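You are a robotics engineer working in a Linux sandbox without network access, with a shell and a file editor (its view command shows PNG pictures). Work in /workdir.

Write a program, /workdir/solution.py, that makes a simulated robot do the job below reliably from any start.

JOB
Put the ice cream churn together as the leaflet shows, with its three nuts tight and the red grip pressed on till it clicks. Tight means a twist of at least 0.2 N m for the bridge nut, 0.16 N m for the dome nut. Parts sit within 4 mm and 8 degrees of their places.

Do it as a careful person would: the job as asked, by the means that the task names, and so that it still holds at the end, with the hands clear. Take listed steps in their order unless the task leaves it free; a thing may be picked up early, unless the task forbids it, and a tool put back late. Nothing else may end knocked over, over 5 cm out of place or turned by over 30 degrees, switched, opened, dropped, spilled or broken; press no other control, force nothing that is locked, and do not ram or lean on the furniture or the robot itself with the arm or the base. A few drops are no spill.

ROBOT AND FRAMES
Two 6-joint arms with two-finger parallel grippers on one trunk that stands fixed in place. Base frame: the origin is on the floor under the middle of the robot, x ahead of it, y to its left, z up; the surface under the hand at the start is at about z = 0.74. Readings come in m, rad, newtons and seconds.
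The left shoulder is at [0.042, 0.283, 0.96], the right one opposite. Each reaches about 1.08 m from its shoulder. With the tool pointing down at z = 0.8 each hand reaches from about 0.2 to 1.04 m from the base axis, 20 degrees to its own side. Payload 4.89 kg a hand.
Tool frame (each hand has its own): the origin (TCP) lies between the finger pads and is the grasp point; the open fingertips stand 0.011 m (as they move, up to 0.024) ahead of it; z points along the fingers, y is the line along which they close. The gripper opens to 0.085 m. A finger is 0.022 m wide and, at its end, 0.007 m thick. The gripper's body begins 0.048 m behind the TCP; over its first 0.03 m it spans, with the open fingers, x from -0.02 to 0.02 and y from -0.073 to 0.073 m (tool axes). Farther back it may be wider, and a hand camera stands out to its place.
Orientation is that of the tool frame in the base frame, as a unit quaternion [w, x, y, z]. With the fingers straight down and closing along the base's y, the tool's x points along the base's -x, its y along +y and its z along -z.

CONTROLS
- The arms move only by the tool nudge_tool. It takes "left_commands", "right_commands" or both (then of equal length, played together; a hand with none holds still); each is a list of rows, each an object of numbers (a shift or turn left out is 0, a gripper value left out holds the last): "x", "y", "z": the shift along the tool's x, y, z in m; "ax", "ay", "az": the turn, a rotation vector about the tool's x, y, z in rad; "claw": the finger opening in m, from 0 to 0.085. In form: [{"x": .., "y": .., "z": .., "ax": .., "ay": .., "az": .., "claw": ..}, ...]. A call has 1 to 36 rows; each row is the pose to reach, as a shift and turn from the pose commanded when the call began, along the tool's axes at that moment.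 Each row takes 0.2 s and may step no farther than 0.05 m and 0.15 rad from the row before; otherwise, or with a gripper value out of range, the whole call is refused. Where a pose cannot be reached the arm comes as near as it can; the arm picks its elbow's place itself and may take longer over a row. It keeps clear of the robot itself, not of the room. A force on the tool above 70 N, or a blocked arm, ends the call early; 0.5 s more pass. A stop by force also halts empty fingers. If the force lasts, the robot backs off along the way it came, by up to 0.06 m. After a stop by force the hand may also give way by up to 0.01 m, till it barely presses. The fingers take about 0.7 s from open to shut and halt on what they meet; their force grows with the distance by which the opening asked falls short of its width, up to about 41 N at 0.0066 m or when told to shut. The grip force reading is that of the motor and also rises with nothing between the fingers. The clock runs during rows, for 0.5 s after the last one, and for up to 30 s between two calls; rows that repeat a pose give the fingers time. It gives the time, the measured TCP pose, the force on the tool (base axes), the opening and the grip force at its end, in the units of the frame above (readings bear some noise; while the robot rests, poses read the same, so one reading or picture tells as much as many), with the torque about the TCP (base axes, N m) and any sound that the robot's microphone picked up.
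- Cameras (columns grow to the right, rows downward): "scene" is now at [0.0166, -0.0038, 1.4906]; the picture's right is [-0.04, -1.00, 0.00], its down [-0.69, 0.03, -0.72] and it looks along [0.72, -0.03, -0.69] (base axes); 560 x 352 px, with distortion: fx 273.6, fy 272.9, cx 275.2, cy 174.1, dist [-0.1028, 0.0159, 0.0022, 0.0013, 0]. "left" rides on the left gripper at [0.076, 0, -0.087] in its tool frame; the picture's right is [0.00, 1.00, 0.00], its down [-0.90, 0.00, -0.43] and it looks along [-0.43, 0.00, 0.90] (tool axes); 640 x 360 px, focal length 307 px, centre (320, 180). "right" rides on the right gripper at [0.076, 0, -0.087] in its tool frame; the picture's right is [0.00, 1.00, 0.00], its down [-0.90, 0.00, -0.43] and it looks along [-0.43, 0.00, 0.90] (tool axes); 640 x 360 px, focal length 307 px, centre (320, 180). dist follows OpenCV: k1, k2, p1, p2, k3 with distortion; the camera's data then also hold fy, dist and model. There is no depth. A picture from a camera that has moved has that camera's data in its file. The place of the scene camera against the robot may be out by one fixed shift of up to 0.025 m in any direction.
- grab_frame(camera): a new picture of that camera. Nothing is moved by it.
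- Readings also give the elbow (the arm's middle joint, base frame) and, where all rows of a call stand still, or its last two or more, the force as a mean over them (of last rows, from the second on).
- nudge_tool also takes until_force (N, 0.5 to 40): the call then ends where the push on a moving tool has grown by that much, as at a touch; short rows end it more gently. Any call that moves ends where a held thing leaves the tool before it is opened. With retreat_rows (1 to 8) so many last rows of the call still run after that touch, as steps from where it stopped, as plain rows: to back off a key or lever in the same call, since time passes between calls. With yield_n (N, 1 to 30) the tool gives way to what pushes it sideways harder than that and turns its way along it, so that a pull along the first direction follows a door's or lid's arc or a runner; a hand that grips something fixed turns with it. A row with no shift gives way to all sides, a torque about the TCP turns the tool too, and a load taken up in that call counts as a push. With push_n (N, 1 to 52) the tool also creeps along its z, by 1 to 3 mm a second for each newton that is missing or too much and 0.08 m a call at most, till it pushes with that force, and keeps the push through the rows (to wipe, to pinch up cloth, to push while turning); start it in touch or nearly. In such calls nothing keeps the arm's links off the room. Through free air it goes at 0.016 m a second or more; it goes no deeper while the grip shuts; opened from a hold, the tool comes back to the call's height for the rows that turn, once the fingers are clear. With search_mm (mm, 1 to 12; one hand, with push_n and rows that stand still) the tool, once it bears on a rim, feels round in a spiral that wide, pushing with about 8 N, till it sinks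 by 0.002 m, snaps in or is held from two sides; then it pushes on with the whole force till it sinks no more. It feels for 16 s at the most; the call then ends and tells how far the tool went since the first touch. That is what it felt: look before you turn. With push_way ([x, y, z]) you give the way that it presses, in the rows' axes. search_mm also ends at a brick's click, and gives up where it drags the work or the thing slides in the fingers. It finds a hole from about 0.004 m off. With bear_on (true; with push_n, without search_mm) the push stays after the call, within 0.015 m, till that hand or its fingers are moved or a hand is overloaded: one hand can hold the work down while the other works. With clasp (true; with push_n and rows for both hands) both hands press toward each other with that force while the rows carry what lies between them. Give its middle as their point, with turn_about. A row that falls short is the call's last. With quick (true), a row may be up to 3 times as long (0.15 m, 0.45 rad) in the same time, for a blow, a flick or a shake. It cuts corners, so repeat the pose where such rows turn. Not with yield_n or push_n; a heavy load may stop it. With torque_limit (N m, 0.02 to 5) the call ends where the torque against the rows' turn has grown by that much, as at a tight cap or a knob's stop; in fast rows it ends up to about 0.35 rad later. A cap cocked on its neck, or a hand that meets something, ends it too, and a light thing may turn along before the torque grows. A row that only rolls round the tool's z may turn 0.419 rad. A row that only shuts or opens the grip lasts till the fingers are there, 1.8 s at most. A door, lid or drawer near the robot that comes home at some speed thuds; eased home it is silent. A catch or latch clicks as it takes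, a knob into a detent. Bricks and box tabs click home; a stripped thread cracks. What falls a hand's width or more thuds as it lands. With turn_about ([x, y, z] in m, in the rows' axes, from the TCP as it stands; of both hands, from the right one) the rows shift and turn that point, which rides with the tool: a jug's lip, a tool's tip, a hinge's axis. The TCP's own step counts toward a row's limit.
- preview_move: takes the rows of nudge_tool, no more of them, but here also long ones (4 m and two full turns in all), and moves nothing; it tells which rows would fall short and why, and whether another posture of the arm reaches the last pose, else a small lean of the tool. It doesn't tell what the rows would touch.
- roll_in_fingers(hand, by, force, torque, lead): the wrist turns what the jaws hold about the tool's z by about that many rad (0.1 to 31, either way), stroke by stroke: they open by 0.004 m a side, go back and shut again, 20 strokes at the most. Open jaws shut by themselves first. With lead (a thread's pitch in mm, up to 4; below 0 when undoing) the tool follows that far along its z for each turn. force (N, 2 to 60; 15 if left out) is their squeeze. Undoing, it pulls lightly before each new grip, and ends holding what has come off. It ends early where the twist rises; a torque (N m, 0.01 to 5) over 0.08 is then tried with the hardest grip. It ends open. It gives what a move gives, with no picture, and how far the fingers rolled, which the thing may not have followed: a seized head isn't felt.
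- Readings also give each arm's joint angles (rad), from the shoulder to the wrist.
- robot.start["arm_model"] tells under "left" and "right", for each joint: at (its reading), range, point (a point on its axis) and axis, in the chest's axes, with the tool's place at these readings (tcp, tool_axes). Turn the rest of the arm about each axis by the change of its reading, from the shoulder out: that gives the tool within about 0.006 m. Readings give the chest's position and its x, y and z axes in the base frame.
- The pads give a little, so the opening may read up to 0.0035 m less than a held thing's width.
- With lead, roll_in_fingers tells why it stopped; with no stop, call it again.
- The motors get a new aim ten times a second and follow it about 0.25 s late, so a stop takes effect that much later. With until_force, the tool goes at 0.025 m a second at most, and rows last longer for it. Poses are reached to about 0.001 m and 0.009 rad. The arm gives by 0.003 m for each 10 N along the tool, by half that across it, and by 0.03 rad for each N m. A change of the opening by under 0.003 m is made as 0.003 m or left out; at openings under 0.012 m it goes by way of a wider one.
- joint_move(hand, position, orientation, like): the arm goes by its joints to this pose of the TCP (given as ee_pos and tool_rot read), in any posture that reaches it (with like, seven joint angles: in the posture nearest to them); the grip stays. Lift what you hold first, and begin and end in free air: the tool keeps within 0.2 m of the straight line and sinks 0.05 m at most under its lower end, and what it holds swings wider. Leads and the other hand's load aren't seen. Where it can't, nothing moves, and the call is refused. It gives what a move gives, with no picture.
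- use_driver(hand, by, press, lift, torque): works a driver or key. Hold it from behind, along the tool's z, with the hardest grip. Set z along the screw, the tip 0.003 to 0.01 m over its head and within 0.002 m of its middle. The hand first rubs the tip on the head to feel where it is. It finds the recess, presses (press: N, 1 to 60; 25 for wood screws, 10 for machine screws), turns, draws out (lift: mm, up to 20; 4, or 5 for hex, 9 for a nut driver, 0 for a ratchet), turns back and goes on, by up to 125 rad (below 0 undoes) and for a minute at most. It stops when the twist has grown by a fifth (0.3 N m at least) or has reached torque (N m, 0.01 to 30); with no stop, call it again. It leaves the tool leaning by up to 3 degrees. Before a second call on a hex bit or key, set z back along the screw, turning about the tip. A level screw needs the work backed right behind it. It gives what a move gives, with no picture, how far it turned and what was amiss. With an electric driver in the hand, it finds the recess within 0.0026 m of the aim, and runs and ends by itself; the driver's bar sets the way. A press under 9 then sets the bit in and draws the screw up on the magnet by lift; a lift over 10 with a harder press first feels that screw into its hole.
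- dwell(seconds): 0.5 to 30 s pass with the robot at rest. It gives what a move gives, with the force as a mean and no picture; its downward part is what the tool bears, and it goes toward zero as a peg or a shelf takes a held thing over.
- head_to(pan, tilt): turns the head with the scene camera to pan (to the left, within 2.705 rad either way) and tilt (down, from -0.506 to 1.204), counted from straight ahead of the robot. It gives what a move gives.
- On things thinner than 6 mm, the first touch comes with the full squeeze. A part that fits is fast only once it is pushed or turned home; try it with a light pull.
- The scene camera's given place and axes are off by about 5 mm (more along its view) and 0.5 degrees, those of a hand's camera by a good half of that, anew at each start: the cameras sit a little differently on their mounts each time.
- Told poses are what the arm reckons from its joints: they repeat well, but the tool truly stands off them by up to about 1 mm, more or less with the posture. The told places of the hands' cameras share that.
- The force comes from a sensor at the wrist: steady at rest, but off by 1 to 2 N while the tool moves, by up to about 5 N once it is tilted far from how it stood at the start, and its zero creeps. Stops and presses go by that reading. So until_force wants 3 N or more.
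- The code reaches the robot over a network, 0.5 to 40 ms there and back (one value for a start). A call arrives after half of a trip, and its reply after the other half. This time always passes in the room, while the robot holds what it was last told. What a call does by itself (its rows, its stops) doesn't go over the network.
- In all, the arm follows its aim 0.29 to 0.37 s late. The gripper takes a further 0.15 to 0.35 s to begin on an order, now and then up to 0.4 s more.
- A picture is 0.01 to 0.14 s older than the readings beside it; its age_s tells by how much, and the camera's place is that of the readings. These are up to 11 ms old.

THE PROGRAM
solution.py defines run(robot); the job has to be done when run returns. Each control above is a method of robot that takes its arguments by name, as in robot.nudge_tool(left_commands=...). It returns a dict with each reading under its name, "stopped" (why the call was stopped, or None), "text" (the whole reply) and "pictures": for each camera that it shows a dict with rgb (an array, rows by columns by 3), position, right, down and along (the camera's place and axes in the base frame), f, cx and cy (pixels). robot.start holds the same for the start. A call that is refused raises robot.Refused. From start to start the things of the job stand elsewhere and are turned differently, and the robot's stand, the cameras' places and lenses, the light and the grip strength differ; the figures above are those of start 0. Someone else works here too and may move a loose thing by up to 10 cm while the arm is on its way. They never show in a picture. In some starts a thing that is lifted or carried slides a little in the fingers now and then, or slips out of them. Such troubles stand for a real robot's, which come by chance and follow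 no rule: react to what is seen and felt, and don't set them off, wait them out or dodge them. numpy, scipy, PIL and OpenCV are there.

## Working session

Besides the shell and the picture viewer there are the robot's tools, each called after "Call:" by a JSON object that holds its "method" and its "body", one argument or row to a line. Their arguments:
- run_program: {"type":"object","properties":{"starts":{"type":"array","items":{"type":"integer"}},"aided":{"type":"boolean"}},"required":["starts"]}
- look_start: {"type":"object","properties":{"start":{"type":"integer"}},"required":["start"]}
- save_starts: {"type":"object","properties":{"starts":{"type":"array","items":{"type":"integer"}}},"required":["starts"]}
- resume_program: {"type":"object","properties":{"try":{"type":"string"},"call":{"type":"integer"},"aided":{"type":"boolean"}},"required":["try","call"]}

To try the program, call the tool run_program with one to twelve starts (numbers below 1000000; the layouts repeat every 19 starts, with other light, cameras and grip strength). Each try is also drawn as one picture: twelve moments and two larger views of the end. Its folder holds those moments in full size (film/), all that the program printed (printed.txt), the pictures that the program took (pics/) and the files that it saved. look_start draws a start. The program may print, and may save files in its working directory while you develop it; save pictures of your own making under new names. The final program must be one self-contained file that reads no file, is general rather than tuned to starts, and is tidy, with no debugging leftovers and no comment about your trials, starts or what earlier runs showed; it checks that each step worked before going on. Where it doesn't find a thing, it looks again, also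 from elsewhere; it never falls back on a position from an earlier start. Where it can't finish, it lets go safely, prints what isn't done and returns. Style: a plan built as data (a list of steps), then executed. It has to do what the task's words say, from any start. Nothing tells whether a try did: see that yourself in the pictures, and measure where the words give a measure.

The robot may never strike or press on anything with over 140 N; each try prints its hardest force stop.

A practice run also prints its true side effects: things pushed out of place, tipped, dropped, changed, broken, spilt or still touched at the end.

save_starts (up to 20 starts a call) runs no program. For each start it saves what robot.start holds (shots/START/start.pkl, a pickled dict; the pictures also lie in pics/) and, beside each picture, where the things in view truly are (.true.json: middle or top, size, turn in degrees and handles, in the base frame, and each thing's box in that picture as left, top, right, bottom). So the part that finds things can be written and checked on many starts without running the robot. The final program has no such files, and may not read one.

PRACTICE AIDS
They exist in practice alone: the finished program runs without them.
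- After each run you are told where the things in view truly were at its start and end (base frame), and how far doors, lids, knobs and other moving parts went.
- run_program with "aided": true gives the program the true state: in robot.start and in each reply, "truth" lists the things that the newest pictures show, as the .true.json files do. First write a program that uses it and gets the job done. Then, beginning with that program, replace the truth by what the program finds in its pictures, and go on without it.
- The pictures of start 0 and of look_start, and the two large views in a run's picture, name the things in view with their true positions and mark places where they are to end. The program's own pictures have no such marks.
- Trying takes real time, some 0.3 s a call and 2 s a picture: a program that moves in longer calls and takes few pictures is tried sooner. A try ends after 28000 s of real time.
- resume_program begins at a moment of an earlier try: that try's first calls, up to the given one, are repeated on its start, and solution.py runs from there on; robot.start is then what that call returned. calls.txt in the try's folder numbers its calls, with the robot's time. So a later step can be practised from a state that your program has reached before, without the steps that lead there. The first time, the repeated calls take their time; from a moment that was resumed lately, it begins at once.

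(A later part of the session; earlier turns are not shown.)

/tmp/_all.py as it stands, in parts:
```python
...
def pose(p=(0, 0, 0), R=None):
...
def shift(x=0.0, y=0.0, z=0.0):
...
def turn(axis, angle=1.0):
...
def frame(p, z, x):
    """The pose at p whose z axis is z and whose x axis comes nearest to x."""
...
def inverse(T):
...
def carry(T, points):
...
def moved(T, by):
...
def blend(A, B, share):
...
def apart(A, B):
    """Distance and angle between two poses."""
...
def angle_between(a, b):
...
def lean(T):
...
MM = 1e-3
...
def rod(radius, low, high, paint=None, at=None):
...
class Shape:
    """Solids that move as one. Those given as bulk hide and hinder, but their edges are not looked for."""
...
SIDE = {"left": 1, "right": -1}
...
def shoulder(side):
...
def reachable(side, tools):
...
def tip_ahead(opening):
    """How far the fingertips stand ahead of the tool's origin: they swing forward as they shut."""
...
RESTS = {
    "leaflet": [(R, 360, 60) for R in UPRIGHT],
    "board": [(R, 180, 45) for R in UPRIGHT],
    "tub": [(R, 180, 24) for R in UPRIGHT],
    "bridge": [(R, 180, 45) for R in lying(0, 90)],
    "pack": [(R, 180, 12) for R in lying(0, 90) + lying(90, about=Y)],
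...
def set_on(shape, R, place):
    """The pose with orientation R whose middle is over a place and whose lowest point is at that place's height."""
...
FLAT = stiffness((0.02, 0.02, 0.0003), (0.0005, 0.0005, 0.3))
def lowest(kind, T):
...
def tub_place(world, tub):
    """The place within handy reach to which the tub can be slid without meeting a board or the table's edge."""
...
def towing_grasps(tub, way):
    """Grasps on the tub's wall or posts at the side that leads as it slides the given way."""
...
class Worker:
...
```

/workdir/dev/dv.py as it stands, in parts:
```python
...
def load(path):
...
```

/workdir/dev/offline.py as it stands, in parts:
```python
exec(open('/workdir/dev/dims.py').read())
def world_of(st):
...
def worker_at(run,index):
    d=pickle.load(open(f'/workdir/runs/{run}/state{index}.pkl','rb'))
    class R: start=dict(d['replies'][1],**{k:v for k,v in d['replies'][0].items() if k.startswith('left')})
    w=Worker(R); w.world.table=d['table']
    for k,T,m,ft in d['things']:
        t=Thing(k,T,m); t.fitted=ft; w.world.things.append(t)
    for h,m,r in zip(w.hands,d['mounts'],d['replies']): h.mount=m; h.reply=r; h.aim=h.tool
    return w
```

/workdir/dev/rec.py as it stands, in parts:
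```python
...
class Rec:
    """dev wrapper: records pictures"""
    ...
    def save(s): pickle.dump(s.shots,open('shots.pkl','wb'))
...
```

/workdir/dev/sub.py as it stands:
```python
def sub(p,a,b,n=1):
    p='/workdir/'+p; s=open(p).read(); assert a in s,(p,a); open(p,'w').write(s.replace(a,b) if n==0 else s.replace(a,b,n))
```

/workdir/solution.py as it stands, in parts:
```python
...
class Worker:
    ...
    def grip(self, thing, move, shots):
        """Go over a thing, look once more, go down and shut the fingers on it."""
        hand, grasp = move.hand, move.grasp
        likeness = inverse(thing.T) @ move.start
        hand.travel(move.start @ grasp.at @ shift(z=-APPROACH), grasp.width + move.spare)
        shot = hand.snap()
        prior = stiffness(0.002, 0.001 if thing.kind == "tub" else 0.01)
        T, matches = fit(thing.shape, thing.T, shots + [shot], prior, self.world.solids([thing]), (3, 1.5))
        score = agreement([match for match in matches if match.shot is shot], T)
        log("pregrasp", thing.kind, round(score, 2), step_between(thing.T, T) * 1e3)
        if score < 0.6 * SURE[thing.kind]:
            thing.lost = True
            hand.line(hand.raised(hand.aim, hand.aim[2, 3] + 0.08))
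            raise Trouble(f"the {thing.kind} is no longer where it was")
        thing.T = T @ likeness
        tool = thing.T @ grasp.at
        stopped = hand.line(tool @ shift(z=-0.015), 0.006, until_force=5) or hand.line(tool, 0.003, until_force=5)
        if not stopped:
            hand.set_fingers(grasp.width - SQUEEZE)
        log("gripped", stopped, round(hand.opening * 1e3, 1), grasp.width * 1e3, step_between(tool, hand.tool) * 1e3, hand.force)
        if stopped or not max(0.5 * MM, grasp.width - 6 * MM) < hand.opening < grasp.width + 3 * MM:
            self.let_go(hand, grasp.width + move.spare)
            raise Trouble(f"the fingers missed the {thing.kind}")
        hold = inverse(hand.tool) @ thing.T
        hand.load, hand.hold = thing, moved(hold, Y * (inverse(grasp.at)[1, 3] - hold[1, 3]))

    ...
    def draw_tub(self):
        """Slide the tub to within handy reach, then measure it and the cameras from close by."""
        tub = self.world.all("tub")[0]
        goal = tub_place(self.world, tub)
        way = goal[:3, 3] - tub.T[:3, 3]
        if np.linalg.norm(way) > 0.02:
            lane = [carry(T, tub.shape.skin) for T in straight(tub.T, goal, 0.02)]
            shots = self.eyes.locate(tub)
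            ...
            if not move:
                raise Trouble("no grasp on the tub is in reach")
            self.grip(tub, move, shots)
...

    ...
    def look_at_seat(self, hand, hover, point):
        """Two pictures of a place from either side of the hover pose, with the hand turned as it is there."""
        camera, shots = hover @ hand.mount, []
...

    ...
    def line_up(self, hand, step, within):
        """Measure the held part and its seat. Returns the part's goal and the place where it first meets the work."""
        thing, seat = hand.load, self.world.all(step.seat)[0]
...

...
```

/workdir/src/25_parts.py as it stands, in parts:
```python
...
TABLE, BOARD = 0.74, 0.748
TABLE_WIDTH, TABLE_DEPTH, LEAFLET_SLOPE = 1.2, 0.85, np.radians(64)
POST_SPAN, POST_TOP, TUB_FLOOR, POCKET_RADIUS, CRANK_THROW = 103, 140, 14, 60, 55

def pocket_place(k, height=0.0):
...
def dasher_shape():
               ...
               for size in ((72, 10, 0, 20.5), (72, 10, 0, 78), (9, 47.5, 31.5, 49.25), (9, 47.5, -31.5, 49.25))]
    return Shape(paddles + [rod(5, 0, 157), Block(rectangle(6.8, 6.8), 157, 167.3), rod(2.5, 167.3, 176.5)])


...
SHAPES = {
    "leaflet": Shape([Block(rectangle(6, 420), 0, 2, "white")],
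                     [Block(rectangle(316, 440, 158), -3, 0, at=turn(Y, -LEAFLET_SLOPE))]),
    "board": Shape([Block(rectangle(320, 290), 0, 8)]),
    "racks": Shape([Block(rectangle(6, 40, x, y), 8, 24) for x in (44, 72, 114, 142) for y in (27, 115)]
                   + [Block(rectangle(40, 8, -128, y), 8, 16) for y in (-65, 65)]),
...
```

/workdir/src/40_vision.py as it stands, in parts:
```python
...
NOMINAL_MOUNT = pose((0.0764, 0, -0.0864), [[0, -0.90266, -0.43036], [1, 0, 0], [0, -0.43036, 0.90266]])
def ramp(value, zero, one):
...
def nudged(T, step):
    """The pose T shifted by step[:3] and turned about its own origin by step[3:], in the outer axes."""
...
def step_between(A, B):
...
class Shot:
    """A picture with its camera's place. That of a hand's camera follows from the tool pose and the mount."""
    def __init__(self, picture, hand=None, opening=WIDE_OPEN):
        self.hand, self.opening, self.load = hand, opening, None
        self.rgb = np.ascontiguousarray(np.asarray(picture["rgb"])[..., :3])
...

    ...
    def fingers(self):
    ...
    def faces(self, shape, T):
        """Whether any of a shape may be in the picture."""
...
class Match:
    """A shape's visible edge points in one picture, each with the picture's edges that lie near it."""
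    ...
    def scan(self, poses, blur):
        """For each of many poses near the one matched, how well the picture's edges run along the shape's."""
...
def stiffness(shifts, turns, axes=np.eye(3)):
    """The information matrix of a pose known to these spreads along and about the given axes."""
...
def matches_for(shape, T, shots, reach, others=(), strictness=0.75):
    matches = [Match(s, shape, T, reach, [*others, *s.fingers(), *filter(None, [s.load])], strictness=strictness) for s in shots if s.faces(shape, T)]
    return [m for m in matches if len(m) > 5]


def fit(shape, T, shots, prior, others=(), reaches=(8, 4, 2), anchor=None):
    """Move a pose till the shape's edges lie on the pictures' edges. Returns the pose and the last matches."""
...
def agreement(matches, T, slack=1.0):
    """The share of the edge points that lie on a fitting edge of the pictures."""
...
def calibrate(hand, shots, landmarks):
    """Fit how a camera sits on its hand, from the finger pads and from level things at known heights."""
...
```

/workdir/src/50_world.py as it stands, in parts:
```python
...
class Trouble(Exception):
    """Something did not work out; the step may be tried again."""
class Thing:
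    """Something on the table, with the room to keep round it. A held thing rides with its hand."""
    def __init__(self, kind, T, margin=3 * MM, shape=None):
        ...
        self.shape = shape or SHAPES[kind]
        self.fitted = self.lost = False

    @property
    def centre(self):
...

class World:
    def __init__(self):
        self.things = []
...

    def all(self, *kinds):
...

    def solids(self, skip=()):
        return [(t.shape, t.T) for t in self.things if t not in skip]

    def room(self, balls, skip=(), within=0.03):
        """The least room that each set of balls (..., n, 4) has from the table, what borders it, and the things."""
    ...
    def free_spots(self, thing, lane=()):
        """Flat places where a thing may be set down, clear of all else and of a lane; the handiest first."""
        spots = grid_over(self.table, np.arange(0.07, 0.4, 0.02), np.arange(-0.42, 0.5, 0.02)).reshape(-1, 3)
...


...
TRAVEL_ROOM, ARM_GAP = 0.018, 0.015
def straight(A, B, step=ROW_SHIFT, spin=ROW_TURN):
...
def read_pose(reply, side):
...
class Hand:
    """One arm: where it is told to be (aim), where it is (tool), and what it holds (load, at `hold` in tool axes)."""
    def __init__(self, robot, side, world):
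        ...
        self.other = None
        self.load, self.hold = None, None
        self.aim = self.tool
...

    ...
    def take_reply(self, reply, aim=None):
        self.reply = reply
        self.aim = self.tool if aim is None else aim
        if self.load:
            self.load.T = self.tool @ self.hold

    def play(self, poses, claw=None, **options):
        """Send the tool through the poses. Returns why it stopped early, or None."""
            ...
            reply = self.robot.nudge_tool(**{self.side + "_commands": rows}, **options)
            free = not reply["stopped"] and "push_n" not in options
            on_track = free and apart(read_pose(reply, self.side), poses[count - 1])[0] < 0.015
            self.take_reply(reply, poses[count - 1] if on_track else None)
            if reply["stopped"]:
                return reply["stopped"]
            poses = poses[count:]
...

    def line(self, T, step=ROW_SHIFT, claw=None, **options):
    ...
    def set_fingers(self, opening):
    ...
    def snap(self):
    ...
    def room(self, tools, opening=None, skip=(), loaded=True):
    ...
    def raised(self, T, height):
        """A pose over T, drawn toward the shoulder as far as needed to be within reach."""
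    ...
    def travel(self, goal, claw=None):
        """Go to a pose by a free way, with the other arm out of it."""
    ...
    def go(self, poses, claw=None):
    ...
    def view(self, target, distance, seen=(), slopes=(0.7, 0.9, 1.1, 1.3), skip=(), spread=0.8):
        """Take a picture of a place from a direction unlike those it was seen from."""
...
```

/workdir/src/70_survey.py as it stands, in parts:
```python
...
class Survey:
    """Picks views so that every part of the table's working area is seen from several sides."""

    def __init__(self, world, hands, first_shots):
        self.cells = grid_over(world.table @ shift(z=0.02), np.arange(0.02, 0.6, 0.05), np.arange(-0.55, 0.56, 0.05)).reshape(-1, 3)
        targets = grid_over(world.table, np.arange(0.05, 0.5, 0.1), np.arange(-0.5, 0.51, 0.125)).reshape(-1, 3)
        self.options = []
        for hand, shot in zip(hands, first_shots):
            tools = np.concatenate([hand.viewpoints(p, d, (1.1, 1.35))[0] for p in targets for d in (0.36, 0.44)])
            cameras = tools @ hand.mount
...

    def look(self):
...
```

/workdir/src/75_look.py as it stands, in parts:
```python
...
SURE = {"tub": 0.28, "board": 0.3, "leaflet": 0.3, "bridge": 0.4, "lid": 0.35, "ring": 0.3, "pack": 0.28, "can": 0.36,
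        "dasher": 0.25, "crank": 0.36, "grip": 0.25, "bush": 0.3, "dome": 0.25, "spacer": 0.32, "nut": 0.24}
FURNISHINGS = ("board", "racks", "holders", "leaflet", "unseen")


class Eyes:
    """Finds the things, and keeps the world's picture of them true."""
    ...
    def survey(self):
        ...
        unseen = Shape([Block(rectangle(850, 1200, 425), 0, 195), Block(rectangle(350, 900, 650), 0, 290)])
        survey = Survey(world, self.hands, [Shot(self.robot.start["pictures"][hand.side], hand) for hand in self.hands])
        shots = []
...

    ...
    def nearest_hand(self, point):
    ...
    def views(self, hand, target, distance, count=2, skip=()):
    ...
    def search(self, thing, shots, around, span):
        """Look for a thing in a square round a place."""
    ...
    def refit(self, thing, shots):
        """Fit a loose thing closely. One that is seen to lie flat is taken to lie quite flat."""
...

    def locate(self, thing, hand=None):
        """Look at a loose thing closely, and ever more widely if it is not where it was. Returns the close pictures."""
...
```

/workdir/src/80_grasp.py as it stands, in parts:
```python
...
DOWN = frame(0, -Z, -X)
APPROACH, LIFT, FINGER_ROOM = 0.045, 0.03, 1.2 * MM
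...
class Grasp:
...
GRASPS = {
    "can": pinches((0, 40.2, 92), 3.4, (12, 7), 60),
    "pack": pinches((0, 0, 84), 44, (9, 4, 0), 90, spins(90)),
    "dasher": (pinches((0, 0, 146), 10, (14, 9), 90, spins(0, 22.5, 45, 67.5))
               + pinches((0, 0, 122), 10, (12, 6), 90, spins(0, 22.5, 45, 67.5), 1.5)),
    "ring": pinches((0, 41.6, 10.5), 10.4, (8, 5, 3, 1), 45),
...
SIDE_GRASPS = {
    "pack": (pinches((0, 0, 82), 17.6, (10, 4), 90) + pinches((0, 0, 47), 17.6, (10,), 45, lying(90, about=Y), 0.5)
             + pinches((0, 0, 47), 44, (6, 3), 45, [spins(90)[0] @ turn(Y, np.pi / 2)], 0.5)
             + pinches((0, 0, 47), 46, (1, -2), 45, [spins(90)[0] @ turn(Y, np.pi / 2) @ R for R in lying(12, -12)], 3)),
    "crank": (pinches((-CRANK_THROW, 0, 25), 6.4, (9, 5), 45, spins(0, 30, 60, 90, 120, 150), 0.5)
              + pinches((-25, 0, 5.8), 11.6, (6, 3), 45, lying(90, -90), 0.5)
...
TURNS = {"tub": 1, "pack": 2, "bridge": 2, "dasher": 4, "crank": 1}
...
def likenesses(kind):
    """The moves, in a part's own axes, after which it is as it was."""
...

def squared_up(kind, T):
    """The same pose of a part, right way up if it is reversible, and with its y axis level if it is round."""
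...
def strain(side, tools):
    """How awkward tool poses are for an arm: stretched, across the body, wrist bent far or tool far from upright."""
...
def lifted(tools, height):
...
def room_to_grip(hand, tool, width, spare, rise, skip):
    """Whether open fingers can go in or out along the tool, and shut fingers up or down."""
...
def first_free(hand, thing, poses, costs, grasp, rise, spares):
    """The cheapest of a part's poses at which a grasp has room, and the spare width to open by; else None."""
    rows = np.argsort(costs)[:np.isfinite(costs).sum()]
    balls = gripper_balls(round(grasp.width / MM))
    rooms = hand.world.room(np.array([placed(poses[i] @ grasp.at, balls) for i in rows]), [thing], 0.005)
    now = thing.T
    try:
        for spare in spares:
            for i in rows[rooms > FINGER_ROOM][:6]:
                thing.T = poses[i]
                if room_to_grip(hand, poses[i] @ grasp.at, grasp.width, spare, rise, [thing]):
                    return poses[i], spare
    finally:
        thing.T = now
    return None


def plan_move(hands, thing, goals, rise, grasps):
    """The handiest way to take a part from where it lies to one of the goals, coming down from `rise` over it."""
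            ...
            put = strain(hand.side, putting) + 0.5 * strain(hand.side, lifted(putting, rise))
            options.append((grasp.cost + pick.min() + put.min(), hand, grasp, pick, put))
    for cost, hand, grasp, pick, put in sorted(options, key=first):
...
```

```bash
cd /workdir && mkdir -p old && cp -r src old/src_0105 && cat > src/85_work.py <<'E'
# ----------------------------------------------------------------------------- handling the parts

TOUCH, SQUEEZE = 5.0, 0.009


def grip(thing, move, shots):
    """Go over a thing, look once more, go down and shut the fingers on it."""
    hand, grasp = move.hand, move.grasp
    likeness = inverse(thing.T) @ move.start
    hand.travel(move.start @ grasp.at @ shift(z=-APPROACH), grasp.width + move.spare)
    shot = hand.snap()
    prior = stiffness(0.002, 0.001 if thing.kind == "tub" else 0.01)
    T, matches = fit(thing.shape, thing.T, shots + [shot], prior, hand.world.solids([thing]), (3, 1.5))
    score = agreement([match for match in matches if match.shot is shot], T)
    log("pregrasp", thing.kind, round(score, 2), step_between(thing.T, T) * 1e3)
    if score < 0.6 * SURE[thing.kind]:
        thing.lost = True
        raise Trouble(f"the {thing.kind} is no longer where it was")
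    thing.T = T @ likeness
    tool = thing.T @ grasp.at
    stopped = hand.line(tool @ shift(z=-0.015), 0.006, until_force=TOUCH) or hand.line(tool, 0.003, until_force=TOUCH)
    if not stopped:
        hand.set_fingers(grasp.width - SQUEEZE)
    log("gripped", stopped, round(hand.opening * 1e3, 1), round(grasp.width * 1e3, 1), step_between(tool, hand.tool) * 1e3, hand.force)
    if stopped or not max(0.5 * MM, grasp.width - 6 * MM) < hand.opening < grasp.width + 3 * MM:
        let_go(hand, grasp.width + move.spare)
        raise Trouble(f"the fingers missed the {thing.kind}")
    hold = inverse(hand.tool) @ thing.T
    hand.load, hand.held_width = thing, hand.opening
    hand.hold = moved(hold, Y * (inverse(grasp.at)[1, 3] - hold[1, 3]))


def take(thing, move, shots):
    grip(thing, move, shots)
    move.hand.go(straight(move.hand.aim, lifted(move.hand.aim, LIFT), 0.006))


def let_go(hand, opening):
    hand.load = None
    hand.set_fingers(opening)
    back = next((back for back in (APPROACH, 0.03, 0.015) if reachable(hand.side, hand.aim @ shift(z=-back))), 0)
    hand.line(hand.aim @ shift(z=-back), 0.01)


def check_hold(hand, shots, gain=0.0):
    """Fit how a part sits in the fingers, allowing for its having slid or swung between them. The new fit is taken if
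    it is so many times as good as the old."""
    riding = [copy.copy(shot) for shot in shots]
    for shot in riding:
        shot.screens = [(shape, inverse(shot.tool) @ T) for shape, T in hand.world.solids([hand.load])]
        shot.tool = np.eye(4)
    shape, pads = hand.load.shape, np.array([0, 0, 0.015])
    lever = np.eye(6)
    lever[:3, 3:] = np.cross(np.eye(3), hand.hold[:3, 3] - pads)
    prior = lever.T @ stiffness((0.003, 0.0007, 0.003), (0.04, 0.1, 0.04)) @ lever
    matches, guesses = matches_for(shape, hand.hold, riding, 1.5, strictness=0.3), [hand.hold]
    for scale in (1, 2, 4):
        slips = hand.random.normal(size=(1500, 6)) * (1.5 * MM * scale, 0.5 * MM, 1.5 * MM * scale, 0.04, 0.05 * scale, 0.03)
        poses = np.array([nudged(pose(pads), slip) for slip in slips]) @ pose(-pads) @ hand.hold
        guesses += list(poses[np.argsort(-sum((match.scan(poses, 1.5) for match in matches), np.zeros(len(poses))))[:3]])
    fits = [fit(shape, guess, riding, prior, (), (4, 2, 1.5), hand.hold) for guess in guesses]
    scores = [agreement(found, T) for T, found in fits]
    scores[0] *= 1.06
    score, hold = max(scores), fits[int(np.argmax(scores))][0]
    log("hold", hand.load.kind, round(score, 2), step_between(hand.hold, hold) * 1e3, "first", round(scores[0], 2), "old", round(agreement(matches, hand.hold), 2))
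    if score > max(0.5 * SURE[hand.load.kind], gain * agreement(matches, hand.hold)):
        hand.hold = hold
        hand.load.T = hand.tool @ hold


def set_down(hand, goal):
    hand.travel(lifted(goal @ inverse(hand.hold), LIFT))
    check_hold(hand, [hand.snap()])
    tool = goal @ inverse(hand.hold)
    stopped = hand.line(lifted(tool, 0.007), 0.005, until_force=TOUCH) or hand.line(lifted(tool, -0.004), 0.001, until_force=3)
    log("set down", stopped, step_between(tool, hand.tool) * 1e3, hand.force)
    let_go(hand, hand.opening + 0.012)


def resting_places(world, thing, lane=()):
    """For each way in which a thing can rest, the most upright first, its poses at the free spots of the table."""
    spots = world.free_spots(thing, lane)[:3]
    for way, (R, _, _) in list(enumerate(RESTS[thing.kind]))[thing.kind == "dasher":]:
        if spots:
            yield np.array([set_on(thing.shape, turn(Z, yaw) @ R, spot) @ likeness for spot in spots
                            for yaw in np.arange(12) * np.pi / 6 for likeness in likenesses(thing.kind)[::1 if way else 99]])


def put_back(hand):
    """Set what a hand holds down on the table."""
    grasp = Grasp(inverse(hand.hold), hand.opening, 0.0)
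    for goals in resting_places(hand.world, hand.load):
        costs = strain(hand.side, goals @ grasp.at) + strain(hand.side, lifted(goals @ grasp.at, LIFT))
        found = first_free(hand, hand.load, goals, costs, grasp, LIFT, (0.012,))
        if found:
            return set_down(hand, found[0])
    raise Trouble(f"there is no place to put the {hand.load.kind}")


def put_aside(hands, thing, shots, is_good, lane=()):
    """Move a thing to a free and handy place, as nearly upright as one grasp can make it, at a pose that is good."""
    for goals in resting_places(hands[0].world, thing, lane):
        for _ in range(10):
            move = plan_move(hands, thing, goals, LIFT, GRASPS[thing.kind] + SIDE_GRASPS.get(thing.kind, []))
            if not move:
                break
            if is_good(move.goal):
                log("aside", thing.kind, round(np.degrees(lean(move.goal))), move.goal[:3, 3])
                take(thing, move, shots)
                set_down(move.hand, move.goal)
                return True
            goals = np.array([T for T in goals if not alike(thing.kind, T, move.goal)]).reshape(-1, 4, 4)
    return False


def clear_away(eyes, thing, lane):
    shots = eyes.locate(thing)
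    thing.margin = 0
    return put_aside(eyes.hands, thing, shots, lambda T: True, [lane])


def recover(hands):
    """After trouble: the hands rise clear of the work, and put down what they hold."""
    for hand in hands:
        if hand.load:
            hand.set_fingers(hand.held_width - SQUEEZE)
        if hand.room(hand.aim) < TRAVEL_ROOM:
            hand.line(hand.raised(hand.aim, hand.aim[2, 3] + 0.07), 0.006, until_force=12)
        if hand.load:
            put_back(hand)


E
cat > src/87_steps.py <<'E'
# ----------------------------------------------------------------------------- the kinds of step

HOVER, SEATED, PECKS = 0.014, 0.002, 8


@dataclass(frozen=True)
class FindThings:
    name: str

    def do(self, eyes):
        eyes.survey()


@dataclass(frozen=True)
class DrawTub:
    """Slide the tub to within handy reach, then measure it and the cameras from close by."""
    name: str

    def do(self, eyes):
        world, tub = eyes.world, eyes.world.all("tub")[0]
        goal = tub_place(world, tub)
        if apart(goal, tub.T)[0] > 0.02:
            lane = np.vstack([carry(T, tub.shape.skin) for T in straight(tub.T, goal, 0.01)])
            for thing in world.loose():
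                if gap_from_above(thing.skin, lane) < 0.01 and not clear_away(eyes, thing, lane):
                    raise Trouble(f"the {thing.kind} is in the tub's way")
            self.tow(eyes, tub, goal)
        eyes.measure_tub()

    def tow(self, eyes, tub, goal):
        shots = eyes.locate(tub)
        tub.margin = 0
        goal = pose(goal[:3, 3], tub.T[:3, :3])
        move = plan_move(eyes.hands, tub, goal[None], 0.0, towing_grasps(tub, goal[:3, 3] - tub.T[:3, 3]))
        if not move:
            raise Trouble("no grasp on the tub is in reach")
        hand = move.hand
        grip(tub, move, shots)
        try:
            stopped = hand.line(moved(hand.aim, (goal[:3, 3] - tub.T[:3, 3]) * (1, 1, 0)), 0.008)
            log("towed", stopped, hand.force)
        finally:
            let_go(hand, move.grasp.width + 0.016)
        if stopped:
            raise Trouble(f"the tub does not slide: {stopped}")


class Hole:
    """Where a hole may be, given the spots that were tried: offsets along x, along y and round the part's rim."""

    def __init__(self, random, spread, keyed):
        self.spots = random.normal(size=(600, 3)) * (spread, spread, 0.6 * spread * bool(keyed))
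        self.odds = np.ones(len(self.spots))

    def nearness(self, spots):
        return np.exp(-0.5 * ((np.reshape(spots, (-1, 1, 3)) - self.spots) ** 2).sum(-1) / (0.6 * MM) ** 2)

    def likeliest_after(self, miss):
        self.odds *= 1 - 0.85 * self.nearness(miss)[0]
        return self.spots[(self.nearness(self.spots) @ self.odds).argmax()]


def look_from_both_sides(hand, hover, point):
    """Two pictures of a place from either side of the hover pose, with the hand turned as it is there."""
    camera, shots = hover @ hand.mount, []
    for side in (1, -1):
        tools = [moved(hover, point - carry(camera, (side * aside, down, distance)))
                 for distance in np.arange(0.14, 0.36, 0.02) for aside in (0.055, 0.035) for down in (0.0, -0.03, 0.03)]
        tool = next((T for T in tools if np.isfinite(strain(hand.side, T)) and hand.room(T) > 0.012), None)
        if tool is not None:
            hand.travel(tool)
            shots.append(hand.snap())
    hand.travel(hover)
    return shots if len(shots) == 2 else shots + [hand.snap()]


@dataclass(frozen=True)
class Fit:
    """Put a part at one of its places on a seat. On its way down it may catch at the given heights (mm) over that place,
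    and it comes to rest at `rest`. A part that must be turned right to go in is keyed at that radius (mm)."""
    name: str
    kind: str
    seat: str
    places: tuple
    catches: tuple
    rest: float = 0.0
    keyed: float = 0.0
    over_shaft: bool = False

    def do(self, eyes):
        thing, move = self.fetch(eyes)
        hand, seat = move.hand, eyes.world.all(self.seat)[0]
        within = inverse(seat.T) @ move.goal
        for spread in (1.2 * MM, 1.6 * MM, 2.2 * MM):
            goal, mouth = self.line_up(eyes, hand, within)
            if self.lower(hand, goal, mouth, spread):
                break
            hand.go(straight(hand.aim, lifted(hand.aim, goal[2, 3] + self.catches[0] * MM + HOVER - thing.T[2, 3]), 0.006))
        else:
            raise Trouble(f"the {self.kind} does not go into its place")
        let_go(hand, move.grasp.width + 0.007)
        thing.home = seat.T @ min(self.places, key=lambda T: apart(T @ pose(thing.shape.centre), within @ pose(thing.shape.centre))[0])
        eyes.confirm(hand, thing, lifted(thing.home, self.rest * MM))
        thing.fitted = True

    def plan(self, hands, thing, lying_at=None):
        world = hands[0].world
        seat, taken = world.all(self.seat)[0], [other.T for other in world.all(self.kind) if other.fitted]
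        places = [seat.T @ place for place in self.places if all(apart(T, seat.T @ place)[0] > 0.02 for T in taken)]
        goals = np.concatenate([place @ likenesses(self.kind) for place in places])
        with thing.as_if_at(thing.T if lying_at is None else lying_at):
            return plan_move(hands, thing, goals, self.catches[0] * MM + HOVER, GRASPS[self.kind])

    def fetch(self, eyes):
        """Take a part in a grasp with which it can be fitted. Where there is none, lay it down anew or make room."""
        hands, world = eyes.hands, eyes.world
        loose = sorted(world.loose(self.kind) or [eyes.hunt(self.kind)], key=lambda thing: (not thing.lost, lean(thing.T)))
        thing = next((thing for thing in loose if len(loose) == 1 or thing.lost or self.plan(hands, thing)), loose[0])
        for _ in range(5):
            shots = eyes.locate(thing)
            thing.margin = 0
            move = self.plan(hands, thing)
            if move:
                log("move", move.hand.side, move.grasp.cost, [round(np.degrees(angle_between((T @ move.grasp.at)[:3, 2], -Z))) for T in (move.start, move.goal)])
                take(thing, move, shots)
                return thing, move
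            neighbours = sorted((other for other in world.loose() if other is not thing and gap_from_above(other.skin, thing.skin) < 0.1),
                                key=lambda other: gap_from_above(other.skin, thing.skin))
            if not (put_aside(hands, thing, shots, lambda T: self.plan(hands, thing, T))
                    or put_aside(hands, thing, shots, lambda T: not alike(self.kind, T, thing.T))
                    or any(clear_away(eyes, other, thing.skin) for other in neighbours)):
                break
        raise Trouble(f"no grasp on the {self.kind} was found")

    def line_up(self, eyes, hand, within):
        """Measure the held part and its seat. Returns the part's goal and the place where it first meets the work."""
        thing, seat = hand.load, eyes.world.all(self.seat)[0]
        goal, entry = seat.T @ within, self.catches[0] * MM
        shots = look_from_both_sides(hand, lifted(goal @ inverse(hand.hold), entry + HOVER), goal[:3, 3] + 0.8 * entry * Z)
        check_hold(hand, shots)
        for shot in shots:
            shot.screens = [(thing.shape, shot.tool @ hand.hold)]
        eyes.remeasure(seat, shots, [thing])
        goal = seat.T @ within
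        goal = frame(goal[:3, 3], goal[:3, 2] if self.seat == "crank" else Z * np.sign(goal[2, 2]), goal[:3, 0])
        mouth = goal[:3, 3]
        if self.over_shaft:
            dasher = eyes.world.all("dasher")[0]
            eyes.remeasure(dasher, shots, [thing])
            mouth = carry(dasher.T, (0, 0, SHAFT_TOP * MM))
        if hand.room([lifted(goal @ inverse(hand.hold), rise) for rise in (0, entry / 2, entry)], loaded=False) < -1.5 * MM:
            raise Trouble(f"the {self.kind} has slid too far in the fingers")
        return goal, mouth

    def heights(self, top):
        """The heights of a part on its way down, in short steps wherever it may meet something."""
        heights = [top]
        while heights[-1] > (self.rest - 4) * MM:
            near = any(-4 * MM < heights[-1] - catch * MM < 7 * MM for catch in (*self.catches, self.rest))
            heights.append(heights[-1] - (1.3 * MM if near else 5 * MM))
        return heights[1:]

    def lower(self, hand, goal, mouth, spread):
        """Bring a held part down on its place. Where it catches, lift it a little and try close by."""
        thing, entry, rim = hand.load, self.catches[0] * MM, (self.keyed or 1e9) * MM
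        offset, top, lowest_catch = np.zeros(3), entry + 5 * MM, np.inf

        def part_at(height, offset):
            toward_mouth = (mouth - goal[:3, 3]) * ramp(height, entry - 0.032, entry - 0.022)
            return nudged(goal, np.r_[toward_mouth[:2] + offset[:2], height, 0, 0, offset[2] / rim])

        def tool_at(height):
            return part_at(height, offset) @ inverse(hand.hold)

        hand.line(tool_at(entry + HOVER), 0.01)
        for _ in range(PECKS):
            hand.line(tool_at(top), 0.003, until_force=TOUCH)
            stopped = hand.play([tool_at(height) for height in self.heights(top)], until_force=TOUCH)
            log("peck", stopped, round((thing.T[2, 3] - goal[2, 3]) * 1e3, 1), step_between(part_at(thing.T[2, 3] - goal[2, 3], np.zeros(3)), thing.T) * 1e3, hand.force)
            check_hold(hand, [hand.snap()], gain=1.25)
            height = thing.T[2, 3] - goal[2, 3]
            miss = step_between(part_at(height, np.zeros(3)), thing.T)
            if height < self.rest * MM + SEATED and np.linalg.norm(miss[3:5]) < 0.1:
                return True
            if height < lowest_catch - 2.5 * MM:
                hole, lowest_catch = Hole(hand.random, spread, self.keyed), height
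            offset = hole.likeliest_after((*miss[:2], miss[5] * self.keyed * MM))
            top = height + 3 * MM
            hand.play([lifted(hand.aim, 3 * MM)])
        return False


def straight_down_on(hands, thing, height, opening, cost=lambda hand, tools: 0.0):
    """The handiest hand and pose with the fingers straight down, their tips at a height over a fitted part's origin."""
    tip = carry(thing.T, (0, 0, height))
    tools = np.array([moved(turn(Z, yaw) @ DOWN, tip + tip_ahead(opening) * Z) for yaw in np.arange(24) * np.pi / 12])
    options = [(total, hand, tool) for hand in hands
               for total, tool in zip(strain(hand.side, tools) + strain(hand.side, lifted(tools, APPROACH)) + cost(hand, tools), tools)]
    for total, hand, tool in sorted(options, key=first):
        if np.isfinite(total) and hand.room([tool, lifted(tool, 0.02), lifted(tool, APPROACH)], opening, [thing]) > 0:
            return hand, tool
    raise Trouble(f"no hand gets straight down on the {thing.kind}")


def next_to_fasten(world, kind):
    return next(thing for thing in world.all(kind) if thing.fitted and not thing.fast)


@dataclass(frozen=True)
class Tighten:
    """Screw a nut home with the given twist (N m). The fingertips come to a height (mm) over its foot."""
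    name: str
    kind: str
    twist: float
    height: float

    def do(self, eyes):
        thing = next_to_fasten(eyes.world, self.kind)
        width = GRASPS[self.kind][0].width
        hand, tool = straight_down_on(eyes.hands, thing, self.height * MM, width + 0.012)
        hand.travel(lifted(tool, APPROACH), width + 0.012)
        before = thing.T
        eyes.remeasure(thing, look_from_both_sides(hand, hand.aim, thing.centre))
        tool = moved(tool, (thing.T[:3, 3] - before[:3, 3]) * (1, 1, 0))
        hand.line(lifted(tool, 0.02), 0.006)
        if hand.line(tool, 0.003, until_force=TOUCH):
            raise Trouble(f"the fingers do not get round the {self.kind}")
        for _ in range(5):
            reply = hand.robot.roll_in_fingers(hand=hand.side, by=14, force=30, torque=self.twist, lead=1.0)
            hand.take_reply(reply)
            log("rolled", extras(reply), step_between(tool, hand.tool) * 1e3, hand.force)
            if reply["stopped"]:
                break
        let_go(hand, width + 0.012)
        eyes.confirm(hand, thing, thing.home)
        if "torque asked" not in (reply["stopped"] or ""):
            raise Trouble(f"the {self.kind} did not come tight")
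        thing.fast = True


@dataclass(frozen=True)
class Press:
    """Press a part home with the shut fingers, ever harder up to the given force (N), till it clicks."""
    name: str
    kind: str
    force: float

    def do(self, eyes):
        thing = next_to_fasten(eyes.world, self.kind)
        hand, tool = straight_down_on(eyes.hands, thing, thing.shape.points[:, 2].max(), 0.0)
        hand.travel(lifted(tool, APPROACH), 0.0)
        hand.line(lifted(tool, 0.008), 0.006, until_force=TOUCH)
        stopped = hand.line(lifted(tool, -0.012), 0.0013, until_force=TOUCH)
        log("touched", stopped, step_between(tool, hand.tool) * 1e3, extras(hand.reply))
        for force in np.linspace(self.force / 3, self.force, 3):
            hand.play([hand.aim] * 10, push_n=float(force))
            log("pressed", force, step_between(tool, hand.tool) * 1e3, hand.force, extras(hand.reply))
            if "click" in hand.reply["text"]:
                break
        clicked = "click" in hand.reply["text"]
        hand.line(lifted(tool, APPROACH), 0.01)
        eyes.confirm(hand, thing, thing.home)
        if not clicked:
            raise Trouble(f"the {self.kind} did not click")
        thing.fast = True


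E
cat > src/90_plan.py <<'E'
# ----------------------------------------------------------------------------- the plan


def up(height, x=0.0):
    return shift(x * MM, 0, height * MM)


POCKETS = tuple(pocket_place(k, TUB_FLOOR) for k in range(4))
STUDS = (up(149.8, POST_SPAN), up(149.8, -POST_SPAN))
ACROSS = (up(157) @ turn(Z, np.pi / 2), up(157) @ turn(Z, -np.pi / 2))
PLAN = [
    FindThings("find the parts"),
    DrawTub("draw the tub within reach"),
    Fit("put the can into the tub", "can", "tub", (up(TUB_FLOOR),), (73, 6)),
    *[Fit(f"put freezer pack {k} into a pocket", "pack", "tub", POCKETS, (100, 71, 26), keyed=22) for k in (1, 2, 3, 4)],
    Fit("put the dasher into the can", "dasher", "can", (up(4),), (96, 81, 9)),
    Fit("put the rim ring on the can", "ring", "can", (up(91),), (90, 9)),
    Fit("put the lid on the ring", "lid", "ring", (up(9),), (81, 71, 61, 3), over_shaft=True),
    Fit("put the bridge on the studs", "bridge", "tub", (up(POST_TOP),), (55, 35, 21), keyed=POST_SPAN),
    Fit("put a bridge nut on its stud", "nut", "tub", STUDS, (11,), rest=5.5),
    Tighten("tighten that bridge nut", "nut", twist=0.3, height=7.5),
    Fit("put the other bridge nut on its stud", "nut", "tub", STUDS, (11,), rest=5.5),
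    Tighten("tighten the other bridge nut", "nut", twist=0.3, height=7.5),
    Fit("put the bush into the bridge", "bush", "bridge", (up(1.8),), (53, 44, 33, 8), over_shaft=True),
    Fit("put the spacer on the shaft", "spacer", "dasher", (up(143.8),), (33, 24, 13)),
    Fit("put the crank on the shaft's square", "crank", "dasher", ACROSS, (20, 10), keyed=5),
    Fit("put the dome nut on the shaft", "dome", "dasher", (up(168.6),), (8,), rest=4),
    Tighten("tighten the dome nut", "dome", twist=0.24, height=2),
    Fit("put the red grip on the crank's pin", "grip", "crank", (up(11.6, -CRANK_THROW),), (21.5,), rest=10),
    Press("press the red grip on till it clicks", "grip", force=50),
]
TRIES = 4


def set_up(robot):
    world = World()
    hands = [Hand(robot, side, world) for side in SIDE]
    hands[0].other, hands[1].other = hands[::-1]
    return Eyes(robot, world, hands)


def attempt(robot, action, *arguments):
    """Do something; tell what trouble there was, if any. Returns whether there was none."""
    try:
        action(*arguments)
    except (Trouble, robot.Refused) as trouble:
        print(f"Trouble: {trouble}")
        log("TROUBLE", trouble)
        return False
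    return True


def carry_out(robot, eyes, step):
    for _ in range(TRIES):
        if attempt(robot, step.do, eyes):
            return True
        if not any(attempt(robot, recover, eyes.hands) for _ in range(2)):
            break
    return False


def run(robot):
    eyes = set_up(robot)
    undone = list(itertools.dropwhile(lambda step: carry_out(robot, eyes, step), PLAN))
    for hand in eyes.hands:
        attempt(robot, hand.park)
    if undone:
        print("Not done: " + "; ".join(step.name for step in undone) + ".")
    else:
        print("The churn is put together.")
E
cat > dev/head.py <<'E'
import contextlib
import copy
import functools
import itertools
from dataclasses import dataclass

import cv2
import numpy as np
from scipy.spatial import cKDTree
from scipy.spatial.transform import Rotation

E
python3 - <<'E'
import sys; sys.path.insert(0,'dev')
from sub import sub
sub('src/25_parts.py','POST_SPAN, POST_TOP, TUB_FLOOR, POCKET_RADIUS, CRANK_THROW = 103, 140, 14, 60, 55','POST_SPAN, POST_TOP, TUB_FLOOR, POCKET_RADIUS, CRANK_THROW, SHAFT_TOP = 103, 140, 14, 60, 55, 176.5')
sub('src/25_parts.py','rod(2.5, 167.3, 176.5)','rod(2.5, 167.3, SHAFT_TOP)')
sub('src/40_vision.py','self.hand, self.opening, self.load = hand, opening, None','self.hand, self.opening, self.screens = hand, opening, []')
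sub('src/40_vision.py','''    matches = [Match(s, shape, T, reach, [*others, *s.fingers(), *filter(None, [s.load])], strictness=strictness) for s in shots if s.faces(shape, T)]
''','''    matches = [Match(shot, shape, T, reach, [*others, *shot.fingers(), *shot.screens], strictness=strictness)
               for shot in shots if shot.faces(shape, T)]
''')
sub('src/50_world.py','''        self.fitted = self.lost = False

''','''        self.lost = self.fitted = self.fast = False
        self.home = None

    @contextlib.contextmanager
    def as_if_at(self, T):
        now, self.T = self.T, T
        try:
            yield
        finally:
            self.T = now

''')
sub('src/50_world.py','''class World:
    def __init__(self):''','''def gap_from_above(points, others):
    return float(cKDTree(others[:, :2]).query(points[:, :2])[0].min())


class World:
    def __init__(self):''')
sub('src/50_world.py','''    def solids(self, skip=()):''','''    def loose(self, *kinds):
        """The parts that are yet to be fitted."""
        return [thing for thing in self.all(*(kinds or GRASPS)) if not thing.fitted]

    def solids(self, skip=()):''')
sub('src/50_world.py','self.load, self.hold = None, None','self.load = self.hold = self.held_width = None')
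sub('src/50_world.py','''        self.reply = reply
        self.aim = self.tool if aim is None else aim
        if self.load:
            self.load.T = self.tool @ self.hold
''','''        """Take in new readings. The aim, which cannot be read, is kept near the tool."""
        self.reply = reply
        on_track = aim is not None and np.less(apart(aim, self.tool), (0.002, 0.02)).all()
        self.aim = blend(aim, self.tool, 0.25) if on_track else self.tool
        if self.load:
            thing = self.load
            thing.T = self.tool @ self.hold
            if self.opening < max(0.4 * self.held_width, self.held_width - 6 * MM):
                self.load, thing.lost = None, True
                thing.T = lifted(thing.T, TABLE - lowest(thing.kind, thing.T))
                log("LOST", extras(reply))
                raise Trouble(f"the {thing.kind} has slipped out of the fingers")
''')
sub('src/50_world.py','''            free = not reply["stopped"] and "push_n" not in options
            on_track = free and apart(read_pose(reply, self.side), poses[count - 1])[0] < 0.015
            self.take_reply(reply, poses[count - 1] if on_track else None)
            if reply["stopped"]:
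''','''            tool, aim = read_pose(reply, self.side), poses[count - 1]
            if reply["stopped"]:
                aim = pose(tool[:3, 3], min(poses[:count], key=lambda T: apart(T, tool))[:3, :3])
            if extras(reply).get("sound"):
                log("SOUND", extras(reply))
            self.take_reply(reply, None if "push_n" in options else aim)
            if reply["stopped"]:
''')
sub('src/80_grasp.py','''    now = thing.T
    try:
        for spare in spares:
            for i in rows[rooms > FINGER_ROOM][:6]:
                thing.T = poses[i]
                if room_to_grip(hand, poses[i] @ grasp.at, grasp.width, spare, rise, [thing]):
                    return poses[i], spare
    finally:
        thing.T = now
    return None
''','''    for spare in spares:
        for i in rows[rooms > FINGER_ROOM][:6]:
            with thing.as_if_at(poses[i]):
                if room_to_grip(hand, poses[i] @ grasp.at, grasp.width, spare, rise, [thing]):
                    return poses[i], spare
    return None
''')
sub('src/80_grasp.py','''    rows = np.argsort(costs)[:np.isfinite(costs).sum()]
''','''    rows = np.argsort(costs)[:np.isfinite(costs).sum()]
    if not len(rows):
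        return None
''')
sub('src/80_grasp.py','grasp.cost + pick.min() + put.min()','grasp.cost + pick.min() + put.min(initial=np.inf)')
sub('src/80_grasp.py','''def squared_up(kind, T):''','''def alike(kind, A, B):
    """Whether a part lies much the same at two poses."""
    middle = pose(SHAPES[kind].centre)
    return any(np.less(apart(A @ likeness @ middle, B @ middle), (0.04, 0.3)).all() for likeness in likenesses(kind))


def squared_up(kind, T):''')
s=open('src/75_look.py').read()
a=s.index('    def locate(self, thing, hand=None):')
s=s[:a]+'''    def look_closely(self, thing):
        """Fit a loose thing at or next to its known place. Returns the pictures, or None if it is not there."""
        shots = self.views(self.nearest_hand(thing.centre), thing.centre, 0.15 + thing.shape.radius, skip=[thing])
        score, T = self.search(thing, shots, thing.centre, 0.024 + thing.shape.radius / 4)
        before = thing.T
        known = self.refit(thing, shots)
        if score > 1.1 * known:
            thing.T = T
            known = self.refit(thing, shots)
        log("locate", thing.kind, round(score, 2), round(known, 2), thing.centre, round(np.degrees(lean(thing.T))), round(lowest(thing.kind, thing.T), 4))
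        thing.lost = known < SURE[thing.kind]
        if thing.lost:
            thing.T = before
        return None if thing.lost else shots

    def look_around(self, thing, span):
        """Look for a lost thing near where it was, keeping clear of wherever it may be; with no span, all over the table."""
        world, around = self.world, thing.centre
        tall = min(2 * thing.shape.radius, 0.18) / MM
        unseen = Thing("unseen", shift(*around[:2], TABLE), 0, Shape([rod(100 + tall / 2, 0, tall)]))
        world.things.append(unseen)
        try:
            if span:
                shots = self.views(self.nearest_hand(around), around, 0.2 + span / 2, 2 + int(span / 0.15), [unseen, thing])
            else:
                survey = Survey(self)
                shots = [survey.look() for _ in range(10)]
        finally:
            world.things.remove(unseen)
        score, T = self.search(thing, shots, around, span) if span else self.search(thing, shots, carry(world.table, 0.3 * X), 0.65)
        log("search", thing.kind, span, round(score, 2))
        if score > SURE[thing.kind]:
            thing.T = T
        return score > SURE[thing.kind]

    def locate(self, thing, spans=(0.18, 0.35, None)):
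        """Look at a loose thing closely, and ever more widely if it is not where it was. Returns the close pictures."""
        shots = None if thing.lost else self.look_closely(thing)
        for span in spans:
            shots = shots or self.look_around(thing, span) and self.look_closely(thing)
        if not shots:
            raise Trouble(f"the {thing.kind} is not to be seen")
        for other in self.world.loose():
            if other is not thing and gap_from_above(other.skin, thing.skin) < 0.15:
                T, matches = fit(other.shape, other.T, shots, stiffness(0.003, 0.05), self.world.solids([other]), (4, 2))
                shown = max((len(match) / match.total for match in matches), default=0)
                if shown > 0.5 and agreement(matches, T) < 0.8 * SURE[other.kind]:
                    log("neighbour", other.kind, round(shown, 2), round(agreement(matches, T), 2))
        return shots

    def hunt(self, kind):
        """Look all over the table for a part that has not been seen yet."""
        thing = Thing(kind, self.world.table @ shift(0.7))
        thing.lost = True
        self.locate(thing, [None])
        self.world.things.append(thing)
        return thing

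    def measure_tub(self):
        """Measure the tub from all sides, and by it how the cameras sit."""
        tub, shots = self.world.all("tub")[0], []
        for hand in self.hands:
            if np.linalg.norm(tub.centre - shoulder(hand.side)) < 0.95:
                shots += self.views(hand, tub.centre, 0.25, 3, [tub])
        tub.T = fit(tub.shape, tub.T, shots, FLAT, (), (12, 6, 3))[0]
        self.calibrate(shots, [tub])
        tub.T, matches = fit(tub.shape, tub.T, shots, stiffness((0.003, 0.003, 0.001), (0.0005, 0.0005, 0.02)), (), (2, 1.5))
        tub.margin = 0
        log("tub", agreement(matches, tub.T), tub.T[:3, 3], [step_between(NOMINAL_MOUNT, h.mount) * 1e3 for h in self.hands])
        if agreement(matches, tub.T) < SURE["tub"]:
            self.locate(tub)
            raise Trouble("the tub was not where it was expected")

    def remeasure(self, thing, shots, skip=()):
        """Fit anew a part of the work, which may have given a little."""
        tilt = 0.02 if thing.kind in ("dasher", "crank") else 0.002
        prior = stiffness((0.0015, 0.0015, 0.001), (tilt, tilt, 0.02 if thing.kind in TURNS else 1e-4))
        T, matches = fit(thing.shape, thing.T, shots, prior, self.world.solids([thing, *skip]), (4, 2, 1.5))
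        log("seat", thing.kind, round(agreement(matches, T), 2), step_between(thing.T, T) * 1e3, T[:3, 3])
        thing.T = T

    def confirm(self, hand, thing, place):
        """See that a part which was let go sits at its place."""
        thing.T, shots = place, [hand.snap()]
        shots.append(hand.view(thing.centre, 0.13 + thing.shape.radius, shots, skip=[thing]))
        prior = stiffness((0.002, 0.002, 0.004), (0.04, 0.04, 0.05 if thing.kind in TURNS else 1e-4))
        T, matches = fit(thing.shape, place, shots, prior, self.world.solids([thing]), (6, 3, 1.5))
        score, (distance, angle) = agreement(matches, T), apart(*(A @ pose(thing.shape.centre) for A in (T, place)))
        log("confirm", thing.kind, round(score, 2), step_between(place, T) * 1e3, round(distance * 1e3, 1), round(np.degrees(angle), 1))
        if score < 0.6 * SURE[thing.kind] or distance > 0.0045 or angle > 0.14:
            log("DOUBT")
        thing.T = pose(T[:3, 3], place[:3, :3]) if thing.kind not in ("pack", "dasher") else place


'''
s=s.replace('''survey = Survey(world, self.hands, [Shot(self.robot.start["pictures"][hand.side], hand) for hand in self.hands])''','survey = Survey(self)')
s=s.replace('''FURNISHINGS = ("board", "racks", "holders", "leaflet", "unseen")\n''','')
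open('src/75_look.py','w').write(s)
sub('src/70_survey.py','''    def __init__(self, world, hands, first_shots):
''','''    def __init__(self, eyes):
        world = eyes.world
''')
sub('src/70_survey.py','''        for hand, shot in zip(hands, first_shots):
''','''        for hand in eyes.hands:
            shot = Shot(eyes.robot.start["pictures"][hand.side], hand)
''')
E
cat > dev/harness.py <<'E'
import os, json, traceback
np.set_printoptions(precision=4,suppress=True,linewidth=200)
REC=None
def extras(r): return {k:v for k,v in r.items() if not k.startswith(('left','right','chest','head')) and k not in('pictures','truth','text') and v is not None}
def log(*a):
    a=[np.round(x,1 if np.abs(x).max()>2 or len(x)==6 else 4) if isinstance(x,np.ndarray) else x.replace('the force on the tool changed by as much as was asked; the commanded pose now lies on the row\'s line, as far along as the tool got','F').replace(' hand)',')').replace('stopped in ','') if isinstance(x,str) else x for x in a]
    with open('log.txt','a') as f: print('[%d]'%(REC.n if REC else 0),*a,file=f)
def dump(w,name,index):
    pickle.dump(dict(index=index,call=REC.n,table=w.world.table,things=[{k:v for k,v in t.__dict__.items() if k!='shape'} for t in w.world.things if t.kind!='unseen'],mounts=[h.mount for h in w.hands],replies=[{k:v for k,v in h.reply.items() if k not in('pictures','truth')} for h in w.hands],aims=[h.aim for h in w.hands]),open(name,'wb'))
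def restore(w,f):
    d=pickle.load(open(f,'rb')); w.world.table=d['table']; REC.n=d['call']
    for s in d['things']:
        t=Thing(s['kind'],s['T']); t.__dict__.update(s); w.world.things.append(t)
    for h,m,a in zip(w.hands,d['mounts'],d['aims']): h.mount=m; h.aim=a
    return d['index']
def run(robot):
    global REC
    REC=robot=Rec(robot); t0=time.time(); cfg=json.load(open('/workdir/dev/cfg.json')); i0=0
    if cfg.get('resume'):
        robot.start=dict(robot.start,pictures=pickle.load(open(os.path.dirname(cfg['resume'])+'/start.pkl','rb'))['pictures'])
    pickle.dump(robot.start,open('start.pkl','wb'))
    w=set_up(robot)
    if cfg.get('resume'): i0=restore(w,cfg['resume'])
    try:
        for i,step in list(enumerate(PLAN))[i0:cfg.get('stop')]:
            dump(w,'state%d.pkl'%i,i); robot.tag='%d %s'%(i,getattr(step,'kind','')); log('== %d %s real %.0f sim %.0f'%(i,step.name,time.time()-t0,robot.last['t']))
            if not carry_out(robot,w,step): print('FAILED at',i,step.name); break
        else:
            dump(w,'state%d.pkl'%(i+1),i+1); print('== end call',REC.n,round(time.time()-t0))
            if not cfg.get('stop'):
                for h in w.hands: attempt(robot,h.park)
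    except Exception: log(traceback.format_exc()); print(i,step.name,traceback.format_exc()[-200:])
    finally: robot.save(); log({k:(v[0],round(v[1])) for k,v in robot.times.items()},'cpu',round(time.process_time()))
E
python3 - <<'E'
import sys; sys.path.insert(0,'/workdir/dev')
from sub import sub
sub('/workdir/dev/offline.py','''    w=Worker(R); w.world.table=d['table']
    for k,T,m,ft in d['things']:
        t=Thing(k,T,m); t.fitted=ft; w.world.things.append(t)
''','''    w=set_up(R); w.world.table=d['table']
    for s in d['things']:
        if not isinstance(s,dict): s=dict(zip(('kind','T','margin','fitted'),s))
        t=Thing(s['kind'],s['T']); t.__dict__.update(s); w.world.things.append(t)
''')
E
cat dev/mock.py; df -h /workdir | tail -1; du -sh runs/011_start26/* | sort -h | tail -3; dev/go.sh -; grep -i -m3 'sound\|heard\|click\|thud' runs/011_start0/log.txt runs/011_start0/printed.txt runs/011_start0/calls.txt | cut -c1-300
```

```text
# kinematic stand-in for dry runs
import pickle,json,numpy as np
def make(ns,start):
    g=type('g',(),ns)
    class Refused(Exception): pass
    class Mock:
        def __init__(s):
            s.Refused=Refused
            s.start=pickle.load(open(f'/workdir/shots/{start}/start.pkl','rb'))
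            s.start['truth']=json.load(open(f'/workdir/shots/{start}/pics/000_scene.true.json'))['things']
            s.T={h:g.read_pose(s.start,h) for h in g.SIDE}; s.w={h:0.085 for h in g.SIDE}; s.rows=0; s.calls=0; s.pics=0
        def reply(s):
            r={'stopped':None,'text':'','t':0}
            for h in g.SIDE:
                q=g.Rotation.from_matrix(s.T[h][:3,:3]).as_quat(); j=g.joints_for(h,s.T[h])
                r.update({h+'_ee_pos':s.T[h][:3,3].tolist(),h+'_tool_rot':[q[3],*q[:3]],h+'_grip_width':s.w[h],h+'_force':[0,0,0],h+'_wrist_torque':[0,0,0],h+'_grasp_force':0,h+'_joint angles':np.insert(j,2,0).tolist()})
            return r
        def nudge_tool(s,left_commands=None,right_commands=None,**kw):
            s.calls+=1
            for h,rows in (('left',left_commands),('right',right_commands)):
                if not rows: continue
                assert 1<=len(rows)<=36
                T0=s.T[h]; prev=T0
                for r in rows:
                    T=T0@g.pose([r.get(k,0) for k in 'xyz'],g.turn([r.get(k,0) for k in('ax','ay','az')])[:3,:3])
                    d,a=g.apart(prev,T); assert d<=0.05 and a<=0.15,(d,a)
                    if not g.reachable(h,T): print('MOCK: unreachable row',h,T[:3,3])
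                    prev=T; s.w[h]=r.get('claw',s.w[h]); s.rows+=1
                s.T[h]=prev
            return s.reply()
        def grab_frame(s,camera):
            s.pics+=1
            C=s.T[camera]@g.NOMINAL_MOUNT
            return {'truth':s.start['truth'],'pictures':{camera:dict(rgb=np.zeros((360,640,3),np.uint8),position=C[:3,3],right=C[:3,0],down=C[:3,1],along=C[:3,2],f=307.4,cx=320,cy=180)}}
    return Mock()
if __name__=='__main__':
    import runpy,sys,os
    ns=runpy.run_path('/workdir/solution.py'); os.chdir('/tmp')
    for st in sys.argv[1:]:
        m=make(ns,int(st)); ns['run'](m); print('start',st,'calls',m.calls,'rows',m.rows,'pics',m.pics)
/dev/vda        252G  2.2G   79G   3% /
3.1M	runs/011_start26/film
32M	runs/011_start26/pics
61M	runs/011_start26/shots.pklTraceback (most recent call last):
  File "<stdin>", line 3, in <module>
  File "/workdir/dev/sub.py", line 2, in sub
    p='/workdir/'+p; s=open(p).read(); assert a in s,(p,a); open(p,'w').write(s.replace(a,b) if n==0 else s.replace(a,b,n))
                       ~~~~^^^
FileNotFoundError: [Errno 2] No such file or directory: '/workdir//workdir/dev/offline.py'
```

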